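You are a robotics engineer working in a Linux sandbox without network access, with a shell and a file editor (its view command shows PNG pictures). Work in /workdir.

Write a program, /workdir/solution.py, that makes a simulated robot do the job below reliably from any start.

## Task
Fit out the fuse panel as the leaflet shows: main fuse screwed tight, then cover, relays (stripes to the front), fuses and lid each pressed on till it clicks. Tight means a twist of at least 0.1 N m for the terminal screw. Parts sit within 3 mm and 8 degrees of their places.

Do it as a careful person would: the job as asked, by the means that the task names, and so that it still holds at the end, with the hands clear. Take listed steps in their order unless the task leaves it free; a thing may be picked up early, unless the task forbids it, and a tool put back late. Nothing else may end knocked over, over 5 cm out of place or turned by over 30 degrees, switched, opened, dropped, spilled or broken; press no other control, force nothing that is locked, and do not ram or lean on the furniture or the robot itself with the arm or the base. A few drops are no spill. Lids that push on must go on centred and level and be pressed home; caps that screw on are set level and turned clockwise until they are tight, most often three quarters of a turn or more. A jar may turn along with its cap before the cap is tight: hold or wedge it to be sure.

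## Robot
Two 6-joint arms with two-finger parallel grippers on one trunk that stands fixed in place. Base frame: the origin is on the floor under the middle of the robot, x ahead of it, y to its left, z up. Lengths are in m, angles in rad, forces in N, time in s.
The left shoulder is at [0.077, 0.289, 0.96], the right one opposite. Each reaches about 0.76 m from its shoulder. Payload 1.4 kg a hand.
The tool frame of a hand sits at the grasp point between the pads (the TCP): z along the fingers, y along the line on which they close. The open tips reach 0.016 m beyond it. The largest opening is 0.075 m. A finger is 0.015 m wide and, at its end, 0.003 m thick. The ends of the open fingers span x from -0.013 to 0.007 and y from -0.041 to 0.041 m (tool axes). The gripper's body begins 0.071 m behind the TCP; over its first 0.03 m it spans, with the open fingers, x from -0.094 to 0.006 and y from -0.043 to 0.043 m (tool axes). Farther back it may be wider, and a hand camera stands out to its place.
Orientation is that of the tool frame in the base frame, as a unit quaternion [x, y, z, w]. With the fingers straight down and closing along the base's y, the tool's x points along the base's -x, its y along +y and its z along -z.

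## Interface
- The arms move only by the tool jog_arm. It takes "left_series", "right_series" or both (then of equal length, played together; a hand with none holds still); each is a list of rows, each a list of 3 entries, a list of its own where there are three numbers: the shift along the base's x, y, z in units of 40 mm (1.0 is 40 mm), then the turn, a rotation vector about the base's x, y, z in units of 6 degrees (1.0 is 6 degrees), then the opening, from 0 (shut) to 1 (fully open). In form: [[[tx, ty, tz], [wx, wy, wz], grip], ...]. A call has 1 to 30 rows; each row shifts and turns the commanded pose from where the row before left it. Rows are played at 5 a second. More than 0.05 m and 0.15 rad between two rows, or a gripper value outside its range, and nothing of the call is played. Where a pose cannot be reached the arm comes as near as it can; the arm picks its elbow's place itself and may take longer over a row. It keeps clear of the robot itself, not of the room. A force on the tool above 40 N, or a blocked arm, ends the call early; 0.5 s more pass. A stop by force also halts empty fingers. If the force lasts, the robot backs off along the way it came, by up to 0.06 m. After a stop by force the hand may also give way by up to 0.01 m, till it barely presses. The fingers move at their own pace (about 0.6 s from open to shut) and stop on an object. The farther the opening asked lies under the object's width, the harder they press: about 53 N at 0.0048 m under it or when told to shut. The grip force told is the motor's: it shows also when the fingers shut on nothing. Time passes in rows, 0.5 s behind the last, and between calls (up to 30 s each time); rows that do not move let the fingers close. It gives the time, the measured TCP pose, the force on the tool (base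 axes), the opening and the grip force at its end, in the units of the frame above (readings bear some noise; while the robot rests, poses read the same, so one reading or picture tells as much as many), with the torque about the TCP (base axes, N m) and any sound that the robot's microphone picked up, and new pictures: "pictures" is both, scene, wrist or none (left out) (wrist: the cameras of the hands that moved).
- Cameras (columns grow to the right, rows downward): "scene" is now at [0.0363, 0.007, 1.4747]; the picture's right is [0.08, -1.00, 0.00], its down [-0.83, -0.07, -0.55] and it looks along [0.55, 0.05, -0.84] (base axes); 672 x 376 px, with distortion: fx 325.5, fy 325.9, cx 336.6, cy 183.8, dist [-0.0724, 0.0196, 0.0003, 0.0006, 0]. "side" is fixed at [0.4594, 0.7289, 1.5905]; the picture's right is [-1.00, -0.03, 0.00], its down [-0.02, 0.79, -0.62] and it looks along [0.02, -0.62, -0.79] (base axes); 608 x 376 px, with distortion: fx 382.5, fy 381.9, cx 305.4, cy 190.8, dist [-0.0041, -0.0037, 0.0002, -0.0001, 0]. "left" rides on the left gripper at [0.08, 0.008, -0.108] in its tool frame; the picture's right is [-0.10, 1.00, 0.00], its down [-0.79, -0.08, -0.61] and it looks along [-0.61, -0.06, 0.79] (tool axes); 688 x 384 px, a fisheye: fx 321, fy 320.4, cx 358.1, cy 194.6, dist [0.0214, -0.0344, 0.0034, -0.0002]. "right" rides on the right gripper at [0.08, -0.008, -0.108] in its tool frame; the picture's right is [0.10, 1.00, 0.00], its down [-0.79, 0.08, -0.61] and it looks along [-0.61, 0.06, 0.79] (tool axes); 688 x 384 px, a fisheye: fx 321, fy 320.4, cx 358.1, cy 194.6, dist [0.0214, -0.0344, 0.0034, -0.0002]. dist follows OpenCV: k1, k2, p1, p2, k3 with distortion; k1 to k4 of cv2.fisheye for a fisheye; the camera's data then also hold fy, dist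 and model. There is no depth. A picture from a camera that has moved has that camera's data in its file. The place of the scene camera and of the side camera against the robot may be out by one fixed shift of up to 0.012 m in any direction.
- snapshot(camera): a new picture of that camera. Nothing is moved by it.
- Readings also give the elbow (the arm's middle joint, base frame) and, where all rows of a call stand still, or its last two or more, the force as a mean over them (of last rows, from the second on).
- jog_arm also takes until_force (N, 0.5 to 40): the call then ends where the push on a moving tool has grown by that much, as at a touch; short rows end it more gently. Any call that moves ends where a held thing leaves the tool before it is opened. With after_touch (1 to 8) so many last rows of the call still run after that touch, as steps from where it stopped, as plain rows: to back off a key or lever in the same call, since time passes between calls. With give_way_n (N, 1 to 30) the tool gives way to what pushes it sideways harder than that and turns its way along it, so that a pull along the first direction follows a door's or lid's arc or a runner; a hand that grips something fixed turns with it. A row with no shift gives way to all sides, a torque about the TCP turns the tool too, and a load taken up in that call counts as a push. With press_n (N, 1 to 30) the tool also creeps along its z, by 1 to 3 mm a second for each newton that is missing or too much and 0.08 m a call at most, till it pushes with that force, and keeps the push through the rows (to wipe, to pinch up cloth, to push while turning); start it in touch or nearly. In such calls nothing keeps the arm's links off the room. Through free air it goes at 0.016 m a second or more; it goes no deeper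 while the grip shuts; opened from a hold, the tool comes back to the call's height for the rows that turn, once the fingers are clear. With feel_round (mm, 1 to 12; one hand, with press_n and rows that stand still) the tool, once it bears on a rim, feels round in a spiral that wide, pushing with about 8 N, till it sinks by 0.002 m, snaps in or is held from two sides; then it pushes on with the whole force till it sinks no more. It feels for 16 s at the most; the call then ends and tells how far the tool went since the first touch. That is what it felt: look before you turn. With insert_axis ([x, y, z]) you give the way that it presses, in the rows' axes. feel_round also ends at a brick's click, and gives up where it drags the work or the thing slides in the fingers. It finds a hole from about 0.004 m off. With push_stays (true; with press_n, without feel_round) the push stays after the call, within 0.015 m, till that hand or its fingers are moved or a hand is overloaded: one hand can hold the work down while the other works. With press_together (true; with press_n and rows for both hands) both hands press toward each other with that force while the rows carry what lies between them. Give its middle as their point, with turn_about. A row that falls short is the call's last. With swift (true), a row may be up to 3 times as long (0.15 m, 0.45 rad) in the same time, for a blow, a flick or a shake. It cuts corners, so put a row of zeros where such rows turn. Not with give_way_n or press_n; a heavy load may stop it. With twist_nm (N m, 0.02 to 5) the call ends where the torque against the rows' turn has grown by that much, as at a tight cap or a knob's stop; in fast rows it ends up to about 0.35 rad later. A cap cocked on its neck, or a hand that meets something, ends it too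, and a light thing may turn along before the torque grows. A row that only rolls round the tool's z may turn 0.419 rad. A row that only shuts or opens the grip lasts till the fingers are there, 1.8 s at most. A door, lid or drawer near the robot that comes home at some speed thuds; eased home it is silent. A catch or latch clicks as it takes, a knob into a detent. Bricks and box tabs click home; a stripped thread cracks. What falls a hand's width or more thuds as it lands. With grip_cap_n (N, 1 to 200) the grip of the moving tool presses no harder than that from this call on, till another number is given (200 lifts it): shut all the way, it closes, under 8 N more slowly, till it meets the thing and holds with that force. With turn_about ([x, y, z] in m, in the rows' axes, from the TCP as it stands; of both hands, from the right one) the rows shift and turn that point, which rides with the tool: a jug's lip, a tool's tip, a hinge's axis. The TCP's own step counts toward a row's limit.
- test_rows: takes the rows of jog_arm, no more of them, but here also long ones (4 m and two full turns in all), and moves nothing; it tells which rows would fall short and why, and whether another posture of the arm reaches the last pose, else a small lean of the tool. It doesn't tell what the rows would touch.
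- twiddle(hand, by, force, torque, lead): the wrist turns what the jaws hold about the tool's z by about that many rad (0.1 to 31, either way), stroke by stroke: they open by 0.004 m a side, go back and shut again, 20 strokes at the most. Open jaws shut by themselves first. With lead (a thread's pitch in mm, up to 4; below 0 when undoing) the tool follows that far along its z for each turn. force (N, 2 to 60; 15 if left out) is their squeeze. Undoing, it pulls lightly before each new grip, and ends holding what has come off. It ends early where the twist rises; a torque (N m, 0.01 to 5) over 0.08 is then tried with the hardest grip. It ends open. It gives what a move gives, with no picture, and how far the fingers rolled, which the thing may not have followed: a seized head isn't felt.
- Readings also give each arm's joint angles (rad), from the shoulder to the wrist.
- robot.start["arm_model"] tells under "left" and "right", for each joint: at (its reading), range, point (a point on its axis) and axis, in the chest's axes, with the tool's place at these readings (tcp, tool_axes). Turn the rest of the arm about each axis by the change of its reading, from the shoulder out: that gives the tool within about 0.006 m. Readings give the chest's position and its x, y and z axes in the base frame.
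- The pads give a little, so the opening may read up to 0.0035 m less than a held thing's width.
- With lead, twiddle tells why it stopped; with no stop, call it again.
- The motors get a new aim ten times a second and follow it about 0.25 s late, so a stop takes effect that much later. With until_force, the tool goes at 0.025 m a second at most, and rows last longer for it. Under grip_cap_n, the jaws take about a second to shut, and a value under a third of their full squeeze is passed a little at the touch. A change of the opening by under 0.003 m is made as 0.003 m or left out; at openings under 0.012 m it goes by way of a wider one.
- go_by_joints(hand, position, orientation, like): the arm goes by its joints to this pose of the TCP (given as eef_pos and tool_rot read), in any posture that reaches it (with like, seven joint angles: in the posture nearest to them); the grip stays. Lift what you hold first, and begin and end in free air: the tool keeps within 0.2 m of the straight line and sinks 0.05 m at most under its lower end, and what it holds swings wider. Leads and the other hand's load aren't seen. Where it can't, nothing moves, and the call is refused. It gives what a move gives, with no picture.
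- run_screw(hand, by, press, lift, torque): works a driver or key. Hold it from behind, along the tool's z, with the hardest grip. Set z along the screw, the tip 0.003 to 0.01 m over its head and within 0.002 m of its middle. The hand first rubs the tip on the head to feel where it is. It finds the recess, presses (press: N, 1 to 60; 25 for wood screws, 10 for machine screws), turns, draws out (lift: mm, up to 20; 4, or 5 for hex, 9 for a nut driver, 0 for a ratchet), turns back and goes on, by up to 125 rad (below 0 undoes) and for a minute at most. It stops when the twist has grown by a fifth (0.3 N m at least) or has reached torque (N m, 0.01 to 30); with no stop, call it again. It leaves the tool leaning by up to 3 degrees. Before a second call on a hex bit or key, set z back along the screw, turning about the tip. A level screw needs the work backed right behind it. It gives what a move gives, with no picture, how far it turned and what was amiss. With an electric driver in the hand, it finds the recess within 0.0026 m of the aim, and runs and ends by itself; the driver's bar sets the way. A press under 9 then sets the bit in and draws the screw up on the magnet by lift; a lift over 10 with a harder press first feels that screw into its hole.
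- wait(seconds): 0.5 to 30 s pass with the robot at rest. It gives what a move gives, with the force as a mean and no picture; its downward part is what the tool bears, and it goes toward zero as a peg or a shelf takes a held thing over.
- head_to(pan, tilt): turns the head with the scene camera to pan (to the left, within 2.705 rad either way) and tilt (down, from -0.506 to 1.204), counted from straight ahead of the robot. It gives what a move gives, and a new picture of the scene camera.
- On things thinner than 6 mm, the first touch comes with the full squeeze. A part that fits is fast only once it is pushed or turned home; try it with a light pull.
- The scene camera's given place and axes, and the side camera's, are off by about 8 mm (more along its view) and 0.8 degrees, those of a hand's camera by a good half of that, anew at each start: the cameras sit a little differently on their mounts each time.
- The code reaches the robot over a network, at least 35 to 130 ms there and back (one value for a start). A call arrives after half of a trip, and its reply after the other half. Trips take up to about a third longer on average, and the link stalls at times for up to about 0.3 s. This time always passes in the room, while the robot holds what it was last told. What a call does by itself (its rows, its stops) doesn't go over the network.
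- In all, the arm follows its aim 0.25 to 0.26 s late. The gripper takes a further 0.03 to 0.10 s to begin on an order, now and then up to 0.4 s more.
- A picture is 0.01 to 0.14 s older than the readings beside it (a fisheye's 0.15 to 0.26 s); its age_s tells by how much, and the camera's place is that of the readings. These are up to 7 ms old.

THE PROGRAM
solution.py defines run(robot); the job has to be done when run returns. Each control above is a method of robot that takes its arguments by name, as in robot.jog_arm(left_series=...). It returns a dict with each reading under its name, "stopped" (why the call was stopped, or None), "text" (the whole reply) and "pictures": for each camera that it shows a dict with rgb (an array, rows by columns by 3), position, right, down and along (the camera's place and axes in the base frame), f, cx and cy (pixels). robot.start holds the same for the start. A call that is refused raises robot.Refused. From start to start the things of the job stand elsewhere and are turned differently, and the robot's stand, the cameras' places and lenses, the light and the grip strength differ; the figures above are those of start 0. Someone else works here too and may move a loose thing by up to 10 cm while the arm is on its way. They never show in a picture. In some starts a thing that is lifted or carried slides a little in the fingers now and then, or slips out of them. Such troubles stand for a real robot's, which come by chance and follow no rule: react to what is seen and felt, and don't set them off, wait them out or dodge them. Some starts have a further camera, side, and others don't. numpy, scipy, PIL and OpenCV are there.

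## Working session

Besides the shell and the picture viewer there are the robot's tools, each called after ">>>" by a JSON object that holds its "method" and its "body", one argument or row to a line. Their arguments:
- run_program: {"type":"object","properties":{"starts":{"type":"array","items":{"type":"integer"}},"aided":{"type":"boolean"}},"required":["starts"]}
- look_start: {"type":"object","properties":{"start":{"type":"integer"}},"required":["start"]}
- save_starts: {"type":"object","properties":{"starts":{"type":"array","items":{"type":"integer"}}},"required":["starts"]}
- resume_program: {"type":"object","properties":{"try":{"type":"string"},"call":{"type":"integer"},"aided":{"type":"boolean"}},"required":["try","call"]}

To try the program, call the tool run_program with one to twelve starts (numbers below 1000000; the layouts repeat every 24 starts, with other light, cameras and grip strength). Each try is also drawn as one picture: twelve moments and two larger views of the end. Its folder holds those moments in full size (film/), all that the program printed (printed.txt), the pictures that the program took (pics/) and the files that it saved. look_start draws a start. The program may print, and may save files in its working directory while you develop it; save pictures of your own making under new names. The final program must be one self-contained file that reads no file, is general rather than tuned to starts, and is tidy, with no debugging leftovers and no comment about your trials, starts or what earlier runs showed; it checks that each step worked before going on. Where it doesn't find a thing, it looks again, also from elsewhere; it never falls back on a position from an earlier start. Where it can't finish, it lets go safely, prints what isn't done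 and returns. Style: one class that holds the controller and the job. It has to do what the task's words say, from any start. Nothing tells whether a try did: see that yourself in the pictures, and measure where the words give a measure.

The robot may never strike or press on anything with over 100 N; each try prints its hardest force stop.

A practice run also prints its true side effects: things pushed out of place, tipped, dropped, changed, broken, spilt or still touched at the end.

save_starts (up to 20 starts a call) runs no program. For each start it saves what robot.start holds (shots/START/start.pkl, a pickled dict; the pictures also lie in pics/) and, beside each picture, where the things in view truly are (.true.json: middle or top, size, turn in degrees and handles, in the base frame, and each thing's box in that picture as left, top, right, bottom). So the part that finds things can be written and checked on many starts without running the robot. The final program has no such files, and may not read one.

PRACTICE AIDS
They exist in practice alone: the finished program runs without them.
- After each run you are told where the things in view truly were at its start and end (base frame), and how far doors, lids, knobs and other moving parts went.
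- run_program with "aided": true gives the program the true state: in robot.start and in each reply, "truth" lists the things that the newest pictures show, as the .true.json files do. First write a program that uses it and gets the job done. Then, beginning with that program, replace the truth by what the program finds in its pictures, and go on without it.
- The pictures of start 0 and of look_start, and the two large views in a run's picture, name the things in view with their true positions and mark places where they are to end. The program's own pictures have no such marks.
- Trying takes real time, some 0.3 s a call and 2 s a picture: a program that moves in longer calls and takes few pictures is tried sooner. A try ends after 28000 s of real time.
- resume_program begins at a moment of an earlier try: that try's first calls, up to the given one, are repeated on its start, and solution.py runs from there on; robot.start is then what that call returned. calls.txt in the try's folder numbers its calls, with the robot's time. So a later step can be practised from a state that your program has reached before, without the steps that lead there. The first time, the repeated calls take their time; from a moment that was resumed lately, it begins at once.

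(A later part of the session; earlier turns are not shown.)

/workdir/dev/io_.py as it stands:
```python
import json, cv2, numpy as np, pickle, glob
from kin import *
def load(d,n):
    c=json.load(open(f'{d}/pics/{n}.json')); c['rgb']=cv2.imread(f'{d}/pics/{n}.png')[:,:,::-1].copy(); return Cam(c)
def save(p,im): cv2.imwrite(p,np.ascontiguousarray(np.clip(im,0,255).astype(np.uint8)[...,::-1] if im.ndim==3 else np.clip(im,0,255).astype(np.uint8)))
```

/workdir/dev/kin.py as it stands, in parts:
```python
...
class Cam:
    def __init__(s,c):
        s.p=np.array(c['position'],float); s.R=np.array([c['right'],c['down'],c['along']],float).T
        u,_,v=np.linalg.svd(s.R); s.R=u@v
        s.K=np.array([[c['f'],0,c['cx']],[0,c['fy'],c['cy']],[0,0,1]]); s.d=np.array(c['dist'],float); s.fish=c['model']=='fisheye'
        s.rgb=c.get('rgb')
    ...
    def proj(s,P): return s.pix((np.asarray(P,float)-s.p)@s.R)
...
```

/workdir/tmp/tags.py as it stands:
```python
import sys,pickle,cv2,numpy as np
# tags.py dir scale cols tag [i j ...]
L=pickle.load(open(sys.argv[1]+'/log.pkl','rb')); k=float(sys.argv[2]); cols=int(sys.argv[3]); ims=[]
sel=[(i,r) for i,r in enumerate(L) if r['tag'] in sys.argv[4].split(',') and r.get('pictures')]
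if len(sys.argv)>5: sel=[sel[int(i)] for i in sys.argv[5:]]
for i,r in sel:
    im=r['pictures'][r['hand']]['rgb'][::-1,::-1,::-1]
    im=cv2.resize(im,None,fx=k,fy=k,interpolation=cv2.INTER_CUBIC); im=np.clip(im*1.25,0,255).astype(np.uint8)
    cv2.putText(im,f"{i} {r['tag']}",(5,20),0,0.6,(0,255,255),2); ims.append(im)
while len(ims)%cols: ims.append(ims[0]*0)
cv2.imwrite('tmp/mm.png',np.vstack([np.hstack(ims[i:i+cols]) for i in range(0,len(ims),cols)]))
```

View /workdir/tmp/mm.png

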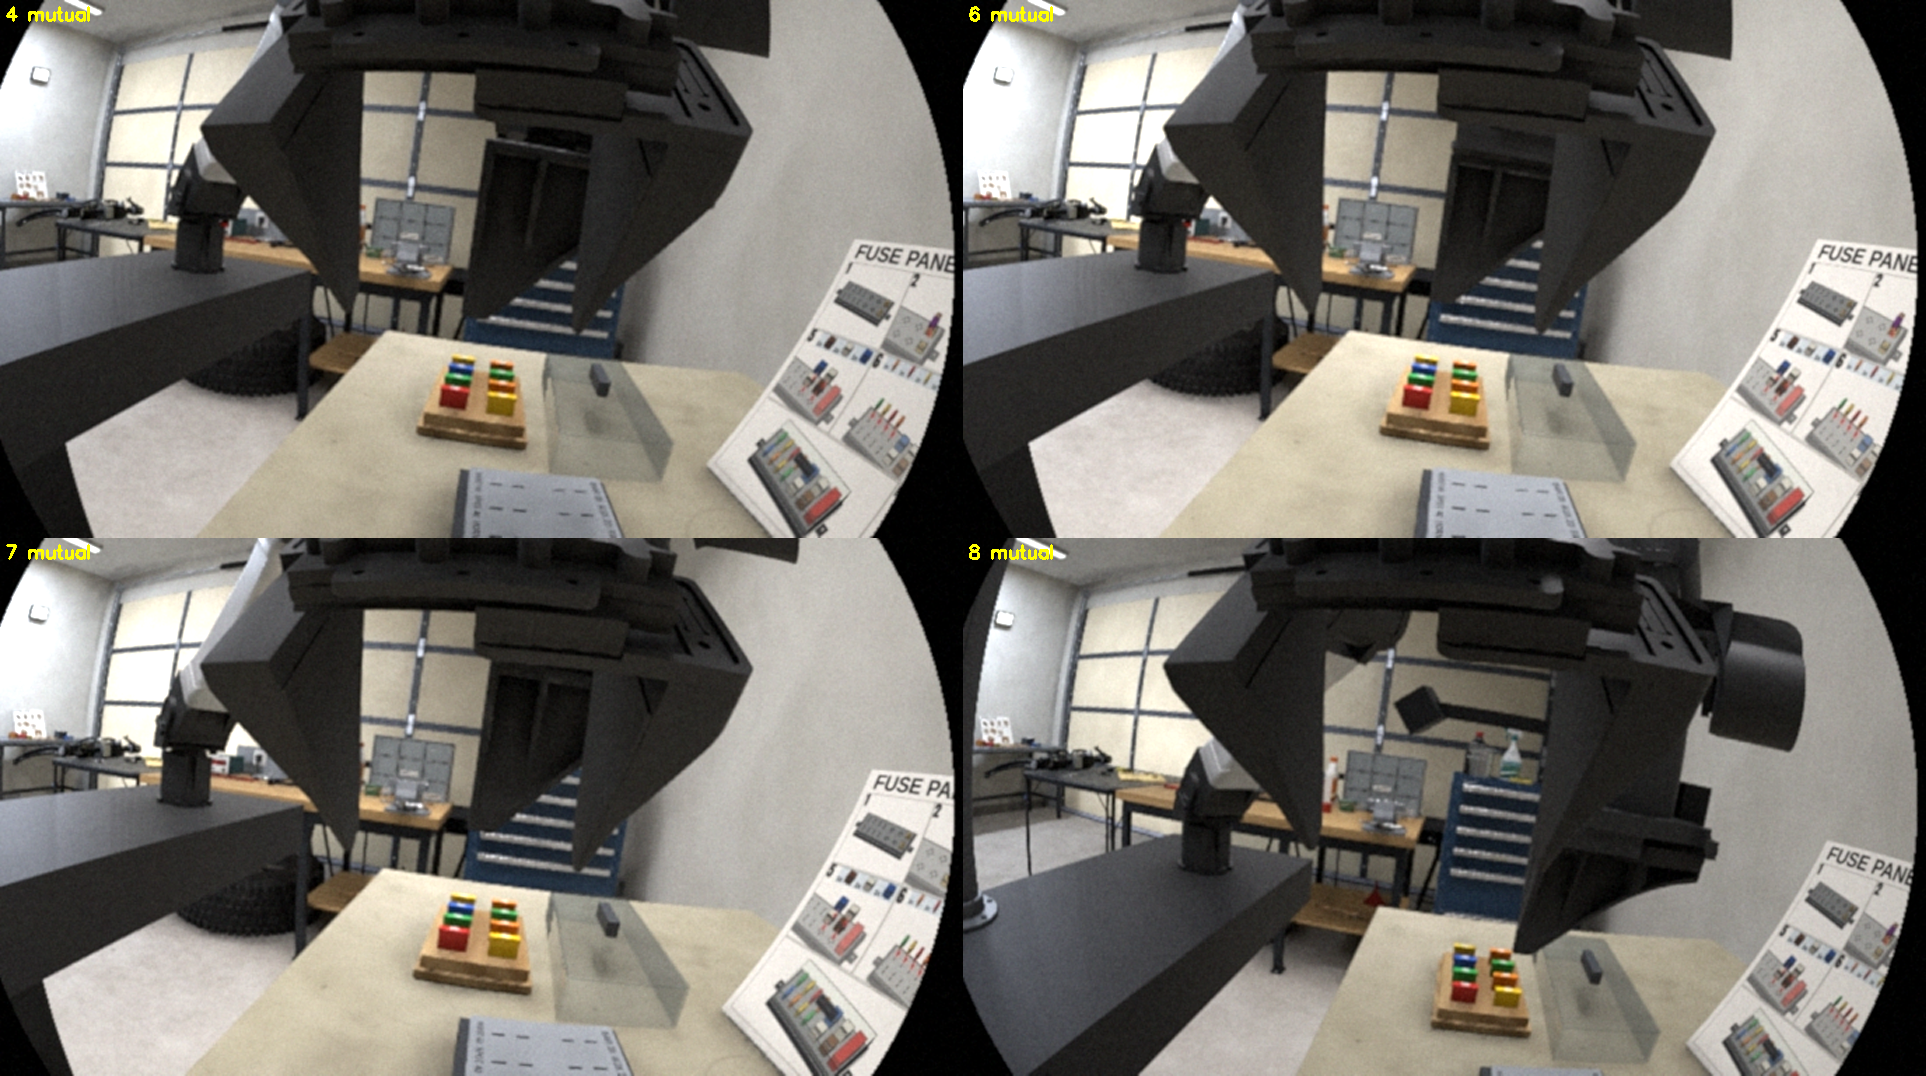

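```bash
cd /workdir; cat > tmp/t5.py <<'E'
import sys; sys.path.insert(0,'/workdir/dev')
from io_ import *
L=pickle.load(open('runs/007_start16/log.pkl','rb'))
ims=[]
for i,y in((7,0.066),(8,0.07)):
    c=Cam(L[i]['pictures']['right']); res=0.0003
    X,Z=np.meshgrid(np.arange(0.28,0.52,res),np.arange(1.13,0.89,-res))
    uv=c.proj(np.stack([X,X*0+y,Z],-1)).astype(np.float32)
    im=cv2.remap(c.rgb,uv[...,0],uv[...,1],cv2.INTER_CUBIC); im=(255*(im/255.)**0.6).astype(np.uint8).copy()
    for k in range(0,25):
        p=int(k*0.01/res)
        for j in range(25): cv2.circle(im,(p,int(j*0.01/res)),1,(255,0,0),-1)
    ims.append(im)
save('tmp/a.png',np.hstack(ims))
E
python3 tmp/t5.py; python3 tmp/tags.py runs/007_start16 1.4 2 mf 0 1 2 3 4 5
```

```text
(no output)
```

View /workdir/tmp/a.png

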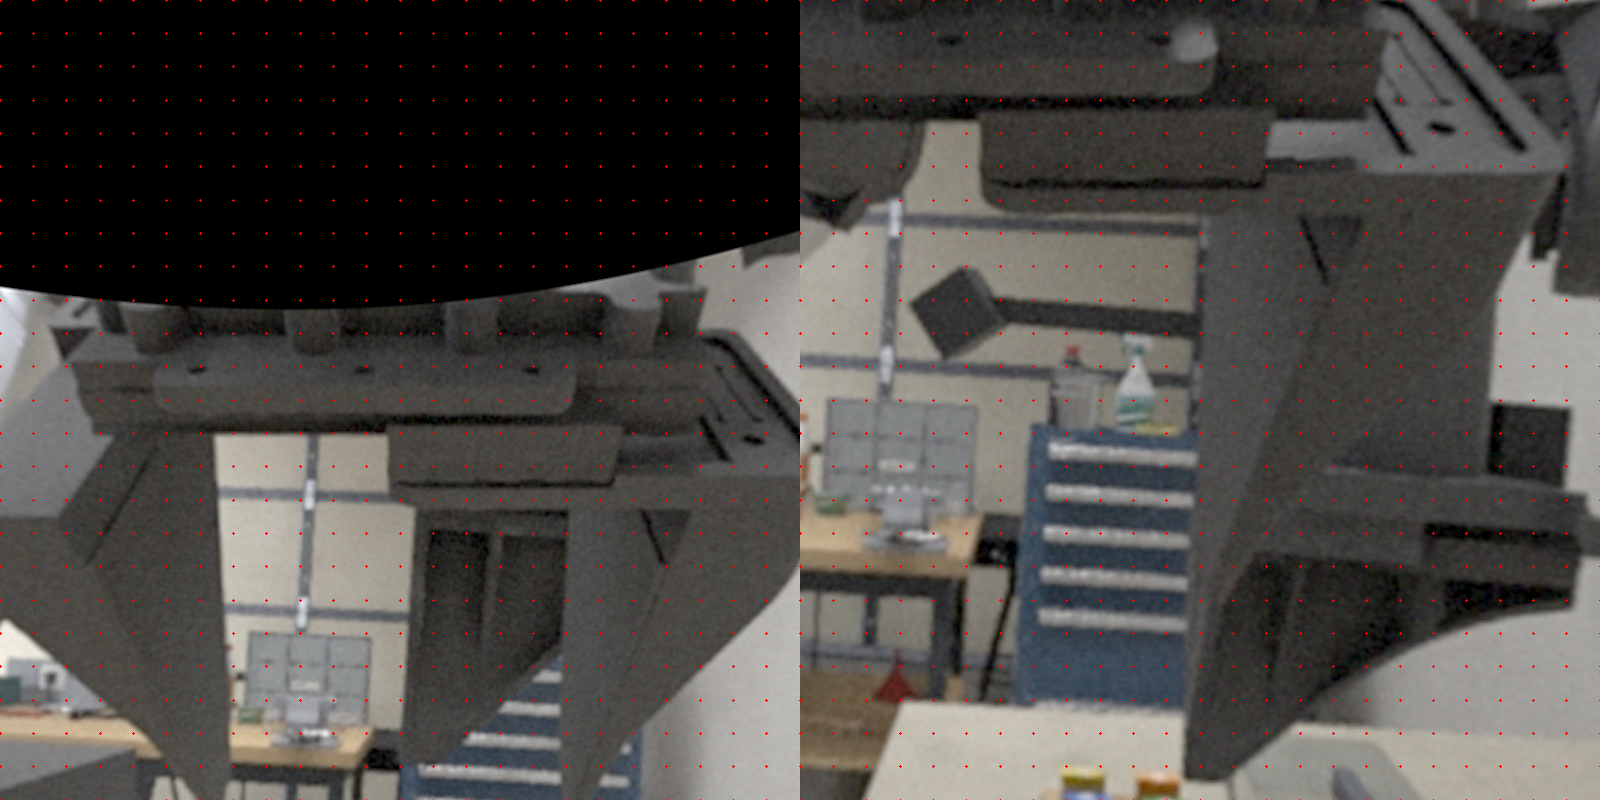

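View /workdir/tmp/mm.png

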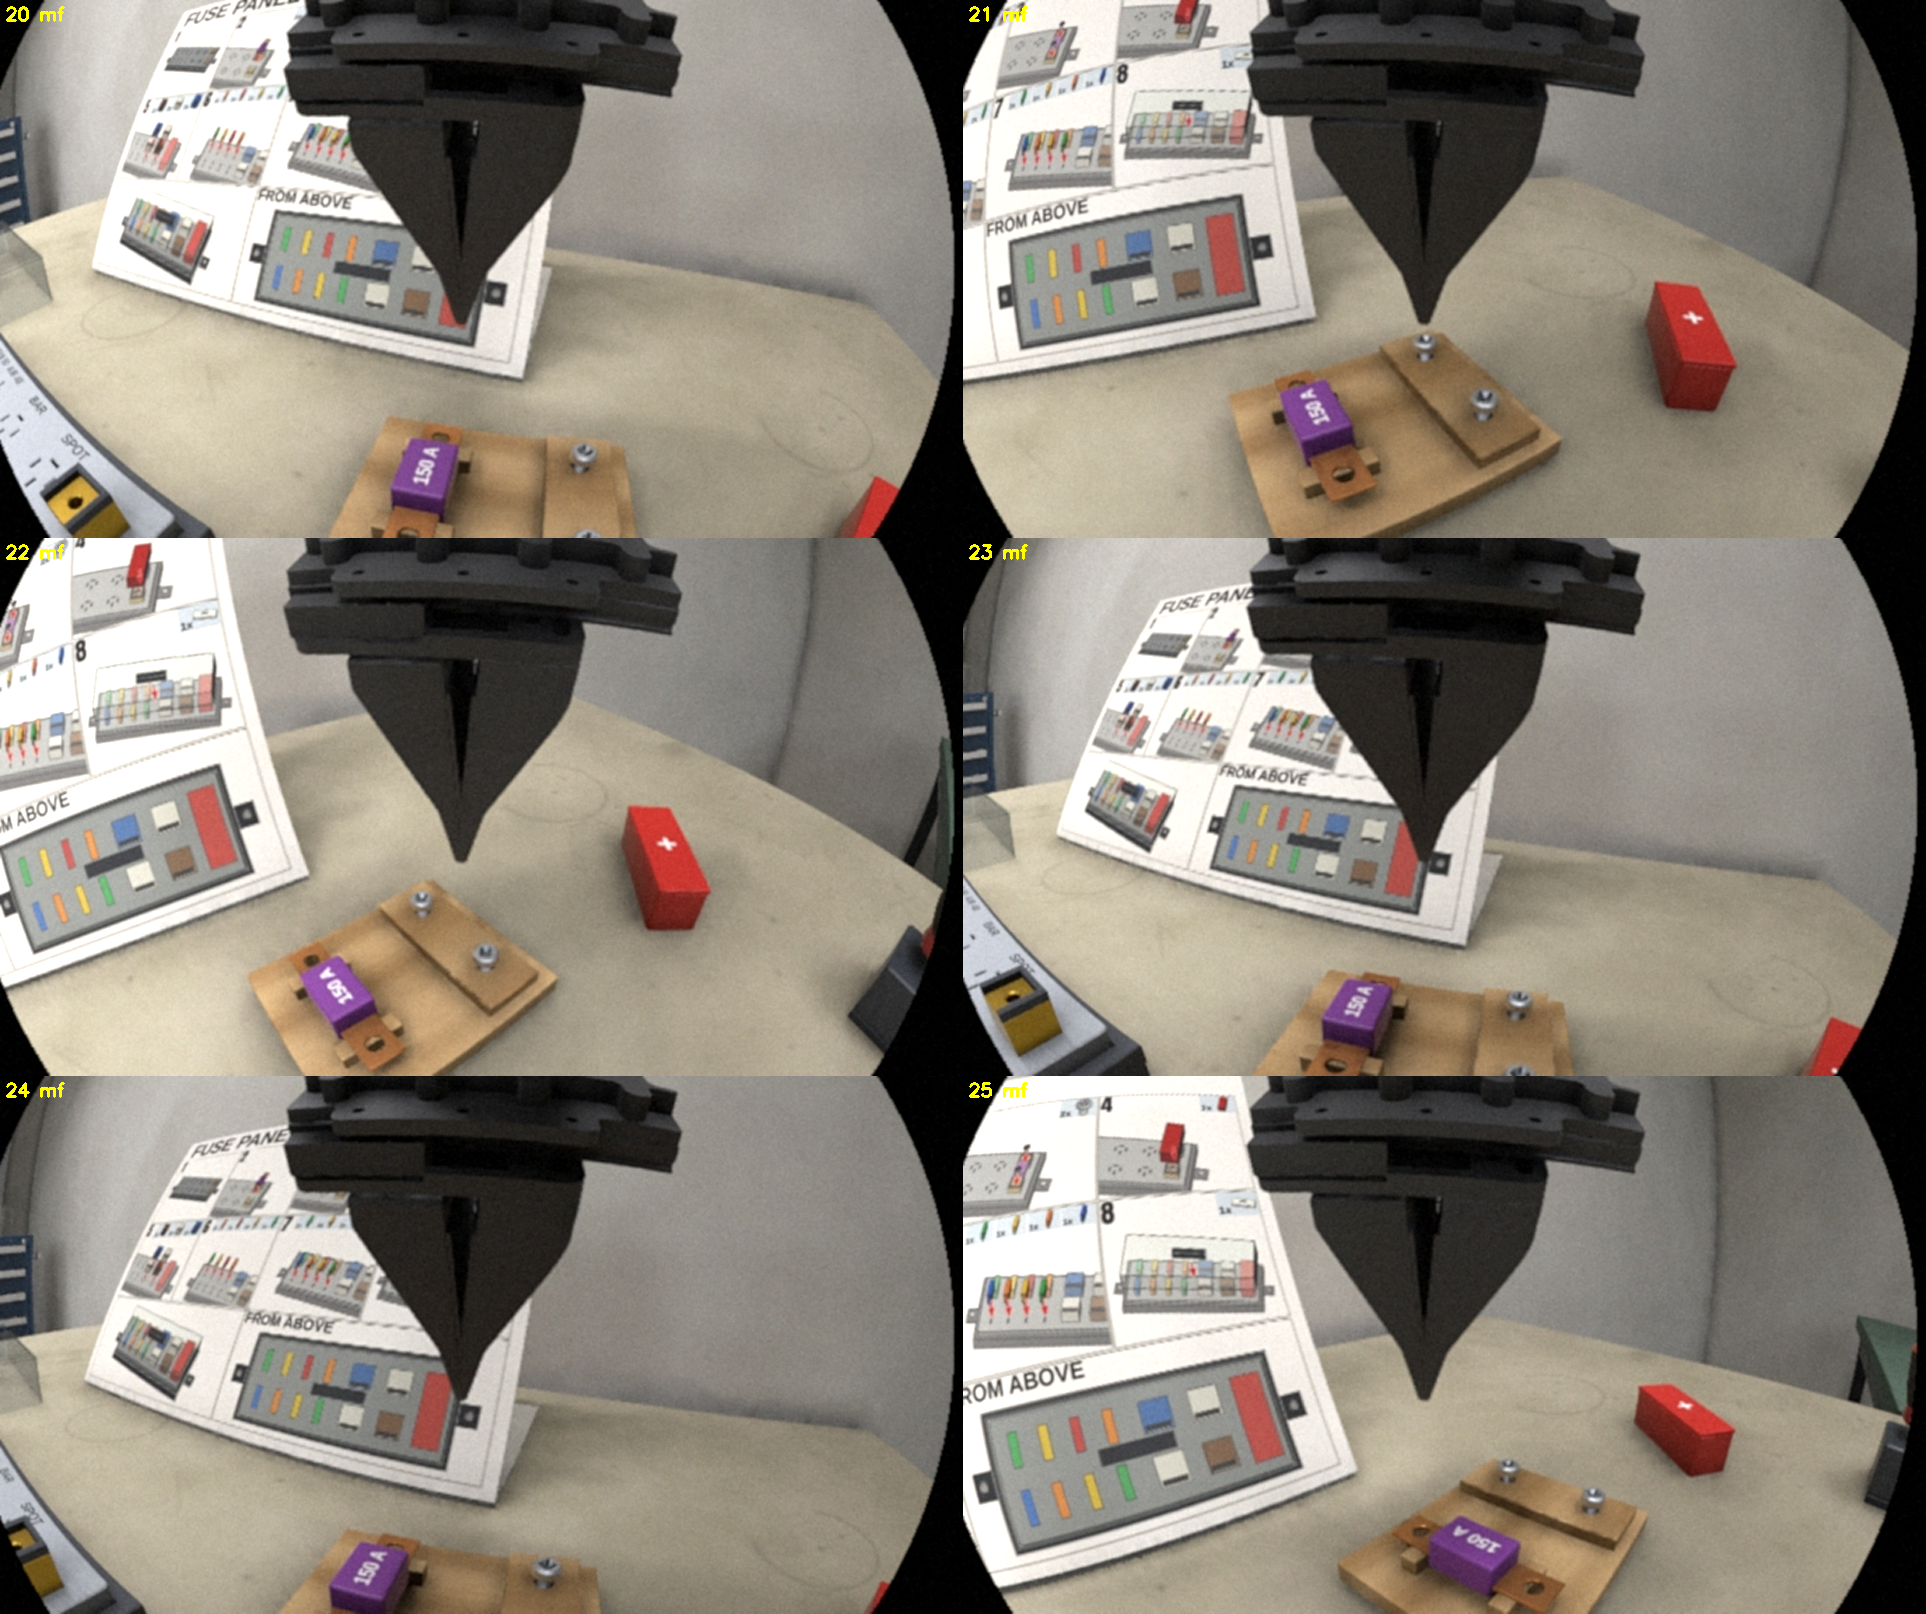

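```bash
cd /workdir; cat > dev/core.py <<'E'
from types import SimpleNamespace

import cv2
import numpy as np
from scipy.spatial.transform import Rotation

MM = 1e-3
DEG = np.pi / 180
TABLE = 0.740
SIDE = {"right": 1, "left": -1}


# ---------------------------------------------------------------- rigid motions
def turn(vector):
    return cv2.Rodrigues(np.asarray(vector, float))[0]


def frame(position=(0, 0, 0), rotation=None):
    pose = np.eye(4)
    pose[:3, 3] = position
    if rotation is not None:
        pose[:3, :3] = rotation
    return pose


def flat(x=0.0, y=0.0, z=0.0, yaw=0.0):
    return frame((x, y, z), turn((0, 0, yaw)))


def inverse(pose):
    return frame(-pose[:3, :3].T @ pose[:3, 3], pose[:3, :3].T)


def carry(pose, points):
    return np.asarray(points, float) @ pose[:3, :3].T + pose[:3, 3]


def yaw_of(pose):
    return np.arctan2(pose[1, 0] - pose[0, 1], pose[0, 0] + pose[1, 1])


def wrap(angle, period=2 * np.pi):
    return (angle + period / 2) % period - period / 2


def nudged(pose, step):
    """The pose shifted by step[:3] and turned about its own origin by step[3:], in base axes."""
    return frame(pose[:3, 3] + step[:3], turn(step[3:]) @ pose[:3, :3])


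def gap(start, end):
    """The step that nudges start into end."""
    rotation = Rotation.from_matrix(end[:3, :3] @ start[:3, :3].T).as_rotvec()
    return np.r_[end[:3, 3] - start[:3, 3], rotation]


def leaning(position, yaw=0.0, tilt=0.0):
    """A tool pose with a level closing line whose fingers lean by tilt toward the heading yaw."""
    return frame(position, turn((0, 0, yaw)) @ turn((0, np.pi - tilt, 0)))


# ---------------------------------------------------------------- the arm
UPPER_ARM, FOREARM, FOREARM_BEND, WRIST = 0.264, 0.25224, 0.2402, 0.0739
SHOULDER_OUT, TCP_IN_WRIST = 0.02, np.array([0.0442, 0.0, 0.1664])
JOINT_LOW = np.array([-2.5, -1.5, 0.42, -1.45, 0.1, -2.0])
JOINT_HIGH = np.array([2.9, 2.0, 3.0, 1.45, 3.04, 2.0])


def arm_base(hand):
    return np.array([0.06, -0.3 * SIDE[hand], 0.96])


def arm_chain(hand, q):
    """The tool pose, and a point and the axis of each of the six joints."""
    side = SIDE[hand]
    swing = turn((0, 0, side * q[0]))
    pitches = np.array([q[1], q[1] + q[2] - FOREARM_BEND, q[1] + q[2] + q[3]])
    links = np.c_[np.sin(pitches), np.zeros(3), np.cos(pitches)] * [[UPPER_ARM], [FOREARM], [WRIST]]
    points = np.cumsum(np.vstack([(0, 0, 0), (SHOULDER_OUT, 0, 0), links, (0, 0, 0)]), axis=0)
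    points = points @ swing.T + arm_base(hand)
    wrist = swing @ turn((0, pitches[2], 0))
    tool = wrist @ turn((side * (q[4] - np.pi / 2), 0, 0)) @ turn((0, 0, side * q[5]))
    axes = np.array([(0, 0, side), *[swing[:, 1]] * 3, side * wrist[:, 0], side * tool[:, 2]])
    return frame(points[5] + tool @ TCP_IN_WRIST, tool), points, axes


def arm_joints(hand, pose):
    """The joint angles for a tool pose. Beyond the arm's reach the elbow's angle falls under its limit."""
    side = SIDE[hand]
    wrist = pose[:3, 3] - pose[:3, :3] @ TCP_IN_WRIST - arm_base(hand)
    swing = np.arctan2(wrist[1], wrist[0])
    tool = turn((0, 0, -swing)) @ pose[:3, :3]
    pitch = np.arctan2(tool[0, 2], tool[2, 2]) % (2 * np.pi)
    out = np.hypot(wrist[0], wrist[1]) - SHOULDER_OUT - WRIST * np.sin(pitch)
    up = wrist[2] - WRIST * np.cos(pitch)
    cosine = (out ** 2 + up ** 2 - UPPER_ARM ** 2 - FOREARM ** 2) / (2 * UPPER_ARM * FOREARM)
    bend = np.arccos(np.clip(cosine, -1, 1)) - max(cosine - 1, 0)
    shoulder = np.arctan2(out, up) - np.arctan2(FOREARM * np.sin(bend), UPPER_ARM + FOREARM * np.cos(bend))
    elbow = bend + FOREARM_BEND
    return np.array([side * swing, shoulder, elbow, pitch - shoulder - elbow,
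                     np.pi / 2 - side * np.arcsin(np.clip(tool[1, 2], -1, 1)),
                     side * np.arctan2(tool[1, 0], tool[1, 1])])


def joint_margin(hand, pose):
    """How far, in rad, the joint that is nearest to its limit is from it."""
    q = arm_joints(hand, pose)
    return min((q - JOINT_LOW).min(), (JOINT_HIGH - q).min())


def gravity_torques(pose, points, axes):
    centres = np.array([(points[1] + points[2]) / 2, (points[2] + points[3]) / 2, (points[3] + points[4]) / 2,
                        points[4], points[5] + 0.07 * pose[:3, 2]])
    masses = np.triu(np.tile([1.4, 1.0, 0.45, 0.4, 0.7], (6, 1)), -1)
    levers = masses @ centres - masses.sum(1)[:, None] * points
    return 9.81 * (levers[:, 0] * axes[:, 1] - levers[:, 1] * axes[:, 0])


# What may be amiss between an arm's readings and its true pose: the shift and turn of its foot,
# the zero of each joint, and the sag of each joint per N m.
ARM_DOUBT = np.r_[[15 * MM] * 3, 0.3 * DEG, 0.3 * DEG, 1.0 * DEG,
                  np.array([1.0, 1.0, 1.0, 2.5, 2.0, 1.5]) * DEG, 1e-6, 0.001, 0.002, 0.008, 0.02, 1e-6]
ARM_GUESS = np.r_[np.zeros(12), 0, 0.0005, 0.0005, 0.008, 0.02, 0]


def true_tool(hand, read, errors):
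    q = arm_joints(hand, read)
    pose, points, axes = arm_chain(hand, q)
    bent = arm_chain(hand, q + errors[6:12] + errors[12:18] * gravity_torques(pose, points, axes))[0]
    foot = frame(arm_base(hand))
    return nudged(foot, errors[:6]) @ inverse(foot) @ bent @ inverse(pose) @ read


# ---------------------------------------------------------------- cameras
def make_view(picture):
    axes = np.array([picture["right"], picture["down"], picture["along"]], float).T
    left, _, right = np.linalg.svd(axes)
    return SimpleNamespace(rgb=picture["rgb"].astype(np.float32), pose=frame(picture["position"], left @ right),
                           focal=np.array([picture["f"], picture["fy"]]), dist=np.array(picture["dist"], float),
                           centre=np.array([picture["cx"], picture["cy"]]), fisheye=picture["model"] == "fisheye",
                           blockers=[])


def project(view, points):
    local = (points - view.pose[:3, 3]) @ view.pose[:3, :3]
    k = view.dist
    radius = np.hypot(local[..., 0], local[..., 1]) + 1e-12
    if view.fisheye:
        angle = np.minimum(np.arctan2(radius, local[..., 2]), 1.5)
        square = angle ** 2
        scale = angle * (1 + square * (k[0] + square * (k[1] + square * (k[2] + square * k[3])))) / radius
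    else:
        tangent = np.minimum(radius / np.maximum(local[..., 2], 1e-6), 2.0)
        square = tangent ** 2
        scale = tangent * (1 + square * (k[0] + square * (k[1] + square * k[4]))) / radius
    return local[..., :2] * scale[..., None] * view.focal + view.centre


def in_picture(view, pixels, border=4):
    size = np.array(view.rgb.shape[1::-1])
    inside = np.all((pixels > border) & (pixels < size - 1 - border), axis=-1)
    if view.fisheye:
        inside &= np.linalg.norm((pixels - view.centre) / view.focal, axis=-1) < 0.98
    return inside


def sample(image, pixels):
    pixels = pixels.astype(np.float32)
    return cv2.remap(image, pixels[..., 0], pixels[..., 1], cv2.INTER_LINEAR, borderMode=cv2.BORDER_REPLICATE)


# ---------------------------------------------------------------- models made of boxes
def box(x, y, z):
    """Corner to corner, from ranges in mm; a single number is a width about zero."""
    return np.array([(-v / 2, v / 2) if np.isscalar(v) else v for v in (x, y, z)], float).T * MM


def solid(pose, corners):
    """A box as the planes [normal, offset] that bound it."""
    normals = np.vstack([-pose[:3, :3].T, pose[:3, :3].T])
    return np.c_[normals, np.r_[-corners[0], corners[1]] + normals @ pose[:3, 3]]


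def hidden(eye, points, solids, slack=0.6 * MM):
    """Which points lie behind one of the convex solids, seen from eye."""
    rays = points - eye
    end = 1 - slack / np.linalg.norm(rays, axis=1)
    covered = np.zeros(len(points), bool)
    for planes in solids:
        speed = rays @ planes[:, :3].T
        when = (planes[:, 3] - planes[:, :3] @ eye) / np.where(np.abs(speed) < 1e-12, 1e-12, speed)
        enter = np.where(speed < 0, when, 0).max(1)
        leave = np.where(speed >= 0, when, np.inf).min(1)
        covered |= (enter < leave) & (enter < end)
    return covered


def line_marks(start, end, inward=(0, 0, 0), step=2 * MM, trim=0.8 * MM):
    """Rows of [point, tangent, direction to the darker side or zeros] along an edge."""
    length = np.linalg.norm(end - start)
    tangent = (end - start) / length
    count = int(np.clip((length - 2 * trim) / step, 1, 24))
    along = trim + (np.arange(count) + 0.5) / count * (length - 2 * trim)
    return np.c_[start + along[:, None] * tangent, np.tile(np.r_[tangent, inward], (count, 1))]


def box_marks(corners, foot=True):
    marks = []
    for axis in range(3):
        for first in (0, 1):
            for second in (0, 1):
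                start = corners[0].copy()
                start[(axis + 1) % 3] = corners[first, (axis + 1) % 3]
                start[(axis + 2) % 3] = corners[second, (axis + 2) % 3]
                end = start.copy()
                end[axis] = corners[1, axis]
                if foot or end[2] > corners[0, 2]:
                    marks.append(line_marks(start, end))
    return np.vstack(marks)


def patch_marks(corners, dark=1):
    """The rim of a level rectangle that is darker (or, with -1, lighter) than what is round it."""
    (x0, y0, _), (x1, y1, z) = corners
    rim = np.array([(x0, y0, z), (x1, y0, z), (x1, y1, z), (x0, y1, z)])
    inward = dark * np.array([(0, 1, 0), (-1, 0, 0), (0, -1, 0), (1, 0, 0)])
    return np.vstack([line_marks(rim[i], rim[(i + 1) % 4], inward[i], trim=0.5 * MM) for i in range(4)])


def ring_marks(x, y, z, radius, dark=1, count=12):
    angles = np.arange(count) * 2 * np.pi / count
    out = np.c_[np.cos(angles), np.sin(angles), np.zeros(count)]
    return np.c_[(np.array([x, y, z]) + radius * out) * MM, np.cross((0, 0, 1), out), -dark * out]


def model(boxes=(), marks=(), plain=()):
    """Boxes whose edges show, further marks, and boxes that only hide things."""
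    rows = [box_marks(corners) for corners in boxes] + list(marks)
    return SimpleNamespace(marks=np.vstack(rows), boxes=[(np.eye(4), corners) for corners in (*boxes, *plain)])


def joined(*placed):
    """One model from (pose, model) pairs."""
    marks = [np.c_[carry(pose, part.marks[:, :3]), part.marks[:, 3:6] @ pose[:3, :3].T,
                   part.marks[:, 6:] @ pose[:3, :3].T] for pose, part in placed]
    boxes = [(pose @ inner, corners) for pose, part in placed for inner, corners in part.boxes]
    return SimpleNamespace(marks=np.vstack(marks), boxes=boxes)


def solids_of(part, pose, shrink=0.0):
    return [solid(pose @ inner, corners + [[shrink], [-shrink]]) for inner, corners in part.boxes]


def visible_marks(view, part, pose, blockers=()):
    points = carry(pose, part.marks[:, :3])
    shown = in_picture(view, project(view, points))
    solids = solids_of(part, pose, 0.1 * MM) + list(view.blockers) + list(blockers)
    shown[shown] = ~hidden(view.pose[:3, 3], points[shown], solids)
    return part.marks[shown]


def edge_profiles(view, marks, pose, reach):
    """Across each mark: its pixel, its normal in the picture, and how much like an edge each half pixel is."""
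    points = carry(pose, marks[:, :3])
    pixels = project(view, points)
    along = project(view, points + 1e-4 * marks[:, 3:6] @ pose[:3, :3].T) - pixels
    along /= np.linalg.norm(along, axis=1)[:, None] + 1e-12
    normals = along[:, ::-1] * [1, -1]
    darker = np.sign(((project(view, points + 1e-4 * marks[:, 6:] @ pose[:3, :3].T) - pixels) * normals).sum(1))
    offsets = np.arange(-2 * reach - 2, 2 * reach + 3) / 2
    line = pixels[:, None] + offsets[:, None] * normals[:, None]
    colours = sum(sample(view.rgb, line + shift * along[:, None]) for shift in (-1.2, 0, 1.2)) / 3
    change = (colours[:, 4:] - colours[:, :-4]) / (0.5 * (colours[:, 4:] + colours[:, :-4]).mean(2)[..., None] + 25)
    strength = np.where(darker[:, None] == 0, np.sqrt((change ** 2).mean(2)),
                        np.maximum(-darker[:, None] * change.mean(2), 0))
    return pixels, normals, offsets[2:-2], strength


def pixel_slopes(view, marks, pose, normals):
    """How each mark moves along its normal with each of the six components of a nudge."""
    points = carry(pose, marks[:, :3])
    pixels = project(view, points)
    slopes = np.stack([((project(view, points + 1e-5 * axis) - pixels) * normals).sum(1) / 1e-5
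                       for axis in np.eye(3)], axis=1)
    return np.c_[slopes, np.cross(points - pose[:3, 3], slopes)]


def fit_edges(view, part, prior, doubt, blockers=(), start=None, reaches=(5, 4, 3, 2, 2)):
    """The pose near prior (doubt: its 6 x 6 covariance) at which the model's edges lie on the picture's."""
    pose = prior if start is None else start
    stiffness = np.linalg.inv(doubt)
    result = SimpleNamespace(pose=pose, match=0.0, count=0, information=np.zeros((6, 6)))
    for reach in reaches:
        marks = visible_marks(view, part, pose, blockers)
        if len(marks) < 6:
            return result
        _, normals, offsets, strength = edge_profiles(view, marks, pose, reach)
        peaks = (strength[:, 1:-1] >= strength[:, :-2]) & (strength[:, 1:-1] > strength[:, 2:])
        liking = peaks * np.sqrt(strength[:, 1:-1]) * np.exp(-0.5 * (offsets[1:-1] / (0.8 * reach)) ** 2)
        best, rows = liking.argmax(1) + 1, np.arange(len(marks))
        before, top, after = (strength[rows, best + k] for k in (-1, 0, 1))
        found = offsets[best] + 0.25 * (before - after) / np.minimum(before - 2 * top + after, -1e-9)
        trust = peaks.any(1) * np.clip((top - 0.03) / 0.12, 0, 1)
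        slopes = pixel_slopes(view, marks, pose, normals)
        step, off_prior = np.zeros(6), gap(pose, prior)
        for width in (reach, reach / 2, reach / 4, reach / 4):
            weights = trust / (1 + ((found - slopes @ step) / width) ** 2) ** 2
            information = slopes.T @ (slopes * weights[:, None])
            step = np.linalg.solve(information + stiffness, slopes.T @ (weights * found) + stiffness @ off_prior)
        pose = nudged(pose, step)
        agree = (trust > 0.15) & (np.abs(found - slopes @ step) < 0.8)
        result = SimpleNamespace(pose=pose, match=agree.mean(), count=int(agree.sum()), information=information)
    return result
E
cat > dev/viz.py <<'E'
from core import *
import pickle, json
def up(view,k=2.0,gain=1.2):
    return np.ascontiguousarray(np.clip(cv2.resize(view.rgb,None,fx=k,fy=k,interpolation=cv2.INTER_CUBIC)*gain,0,255).astype(np.uint8))
def draw(im,view,part,pose,k=2.0,col=(0,255,0),blockers=()):
    m=visible_marks(view,part,pose,blockers)
    for u in project(view,carry(pose,m[:,:3])):
        cv2.circle(im,tuple(int(round(v*16)) for v in (u+.5)*k-.5),int(16*max(1,k/3.5)),col,-1,cv2.LINE_AA,4)
    return im
def zoom(view,point,half=60,k=4,parts=(),gain=1.2,halfy=None):
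    im=up(view,k,gain)
    for a in parts: draw(im,view,a[0],a[1],k,*a[2:])
    u=(project(view,np.array(point,float))*k).astype(int); h=int(half*k); hy=int((halfy or half)*k)
    u=np.clip(u,0,np.array(im.shape[1::-1]))
    im=cv2.copyMakeBorder(im,hy,hy,h,h,0)[u[1]:u[1]+2*hy,u[0]:u[0]+2*h]
    return np.ascontiguousarray(im[::-1,::-1] if view.fisheye else im)
def sheet(ims,cols,path='tmp/a.png',labels=None):
    ims=[np.ascontiguousarray(i) for i in ims]
    if labels:
        for im,l in zip(ims,labels): cv2.putText(im,str(l),(4,16),0,0.5,(255,255,0),1,cv2.LINE_AA)
    while len(ims)%cols: ims.append(ims[0]*0)
    cv2.imwrite(path,np.vstack([np.hstack(ims[i:i+cols]) for i in range(0,len(ims),cols)])[:,:,::-1])
def ortho(view,pose,z,size,res):
    a=np.arange(size[0]/2,-size[0]/2,-res); b=np.arange(size[1]/2,-size[1]/2,-res)
    A,B=np.meshgrid(a,b,indexing='ij')
    return sample(view.rgb,project(view,carry(pose,np.stack([A,B,A*0+z],-1))))
def grid(im,size,res,step=0.005):
    im=np.ascontiguousarray(np.clip(im,0,255).astype(np.uint8))
    for a in np.arange(-0.2,0.2001,step):
        for b in np.arange(-0.2,0.2001,step):
            big=abs(a/step/4-round(a/step/4))<.01 and abs(b/step/4-round(b/step/4))<.01
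            cv2.circle(im,(int(round((size[1]/2-b)/res)),int(round((size[0]/2-a)/res))),2 if big else 0,(255,0,0) if abs(a)+abs(b)<1e-6 else (0,255,255),-1)
    return im
E
cat > tmp/t6.py <<'E'
import sys; sys.path.insert(0,'/workdir/dev')
from viz import *
np.set_printoptions(linewidth=200,suppress=True,precision=4)
# nominal mount and finger tips over the starts
for h in('right','left'):
    Ms=[]
    for s in range(24):
        d=pickle.load(open(f'shots/{s}/start.pkl','rb')); v=make_view(d['pictures'][h])
        T=frame(d[h+'_eef_pos'],Rotation.from_quat(d[h+'_tool_rot']).as_matrix())
        Ms.append(inverse(T)@v.pose)
        if s<4: print(h,v.focal,v.centre,v.dist,v.rgb.shape, np.abs(arm_joints(h,T)-np.array(d[h+'_joint angles'])[[0,1,3,4,5,6]]).max())
    Ms=np.array(Ms); print(Ms.mean(0)[:3]); print(Ms.std(0)[:3])
L=pickle.load(open('runs/006_start10/log.pkl','rb'))
ims=[]
for r in L:
    if r['tag']=='fing':
        h=r['hand']; v=make_view(r['pictures'][h]); T=frame(r[h+'_eef_pos'],Rotation.from_quat(r[h+'_tool_rot']).as_matrix())
        v.rgb=255*(v.rgb/255)**0.6
        ims.append(zoom(v,carry(T,(0,0,-0.02)),half=210,halfy=110,k=1.5,gain=1))
sheet(ims,3)
E
python3 tmp/t6.py
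```

```text
right [321.  320.4] [358.1 194.6] [ 0.0214 -0.0344  0.0034 -0.0002] (384, 688, 3) 0.0019505831809094598
right [321.  320.4] [358.1 194.6] [ 0.0214 -0.0344  0.0034 -0.0002] (384, 688, 3) 0.0032962444291942394
right [321.  320.4] [358.1 194.6] [ 0.0214 -0.0344  0.0034 -0.0002] (384, 688, 3) 0.0010359932212211653
right [321.  320.4] [358.1 194.6] [ 0.0214 -0.0344  0.0034 -0.0002] (384, 688, 3) 0.0007277416233222311
[[ 0.0975 -0.7869 -0.6093  0.0797]
 [ 0.9952  0.0774  0.0594 -0.0078]
 [ 0.0004 -0.6122  0.7907 -0.1075]]
[[0.001  0.0006 0.0008 0.0006]
 [0.0001 0.0011 0.001  0.0007]
 [0.0012 0.0008 0.0006 0.0004]]
left [321.  320.4] [358.1 194.6] [ 0.0214 -0.0344  0.0034 -0.0002] (384, 688, 3) 0.002014289150019777
left [321.  320.4] [358.1 194.6] [ 0.0214 -0.0344  0.0034 -0.0002] (384, 688, 3) 0.0019807462349900884
left [321.  320.4] [358.1 194.6] [ 0.0214 -0.0344  0.0034 -0.0002] (384, 688, 3) 0.0016238593095123655
left [321.  320.4] [358.1 194.6] [ 0.0214 -0.0344  0.0034 -0.0002] (384, 688, 3) 0.0013315068955344067
[[-0.0972 -0.7871 -0.6092  0.0798]
 [ 0.9953 -0.077  -0.0593  0.0078]
 [-0.0002 -0.612   0.7908 -0.1059]]
[[0.0011 0.0009 0.0011 0.0003]
 [0.0001 0.0013 0.0012 0.0004]
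 [0.0014 0.0011 0.0009 0.0003]]
```

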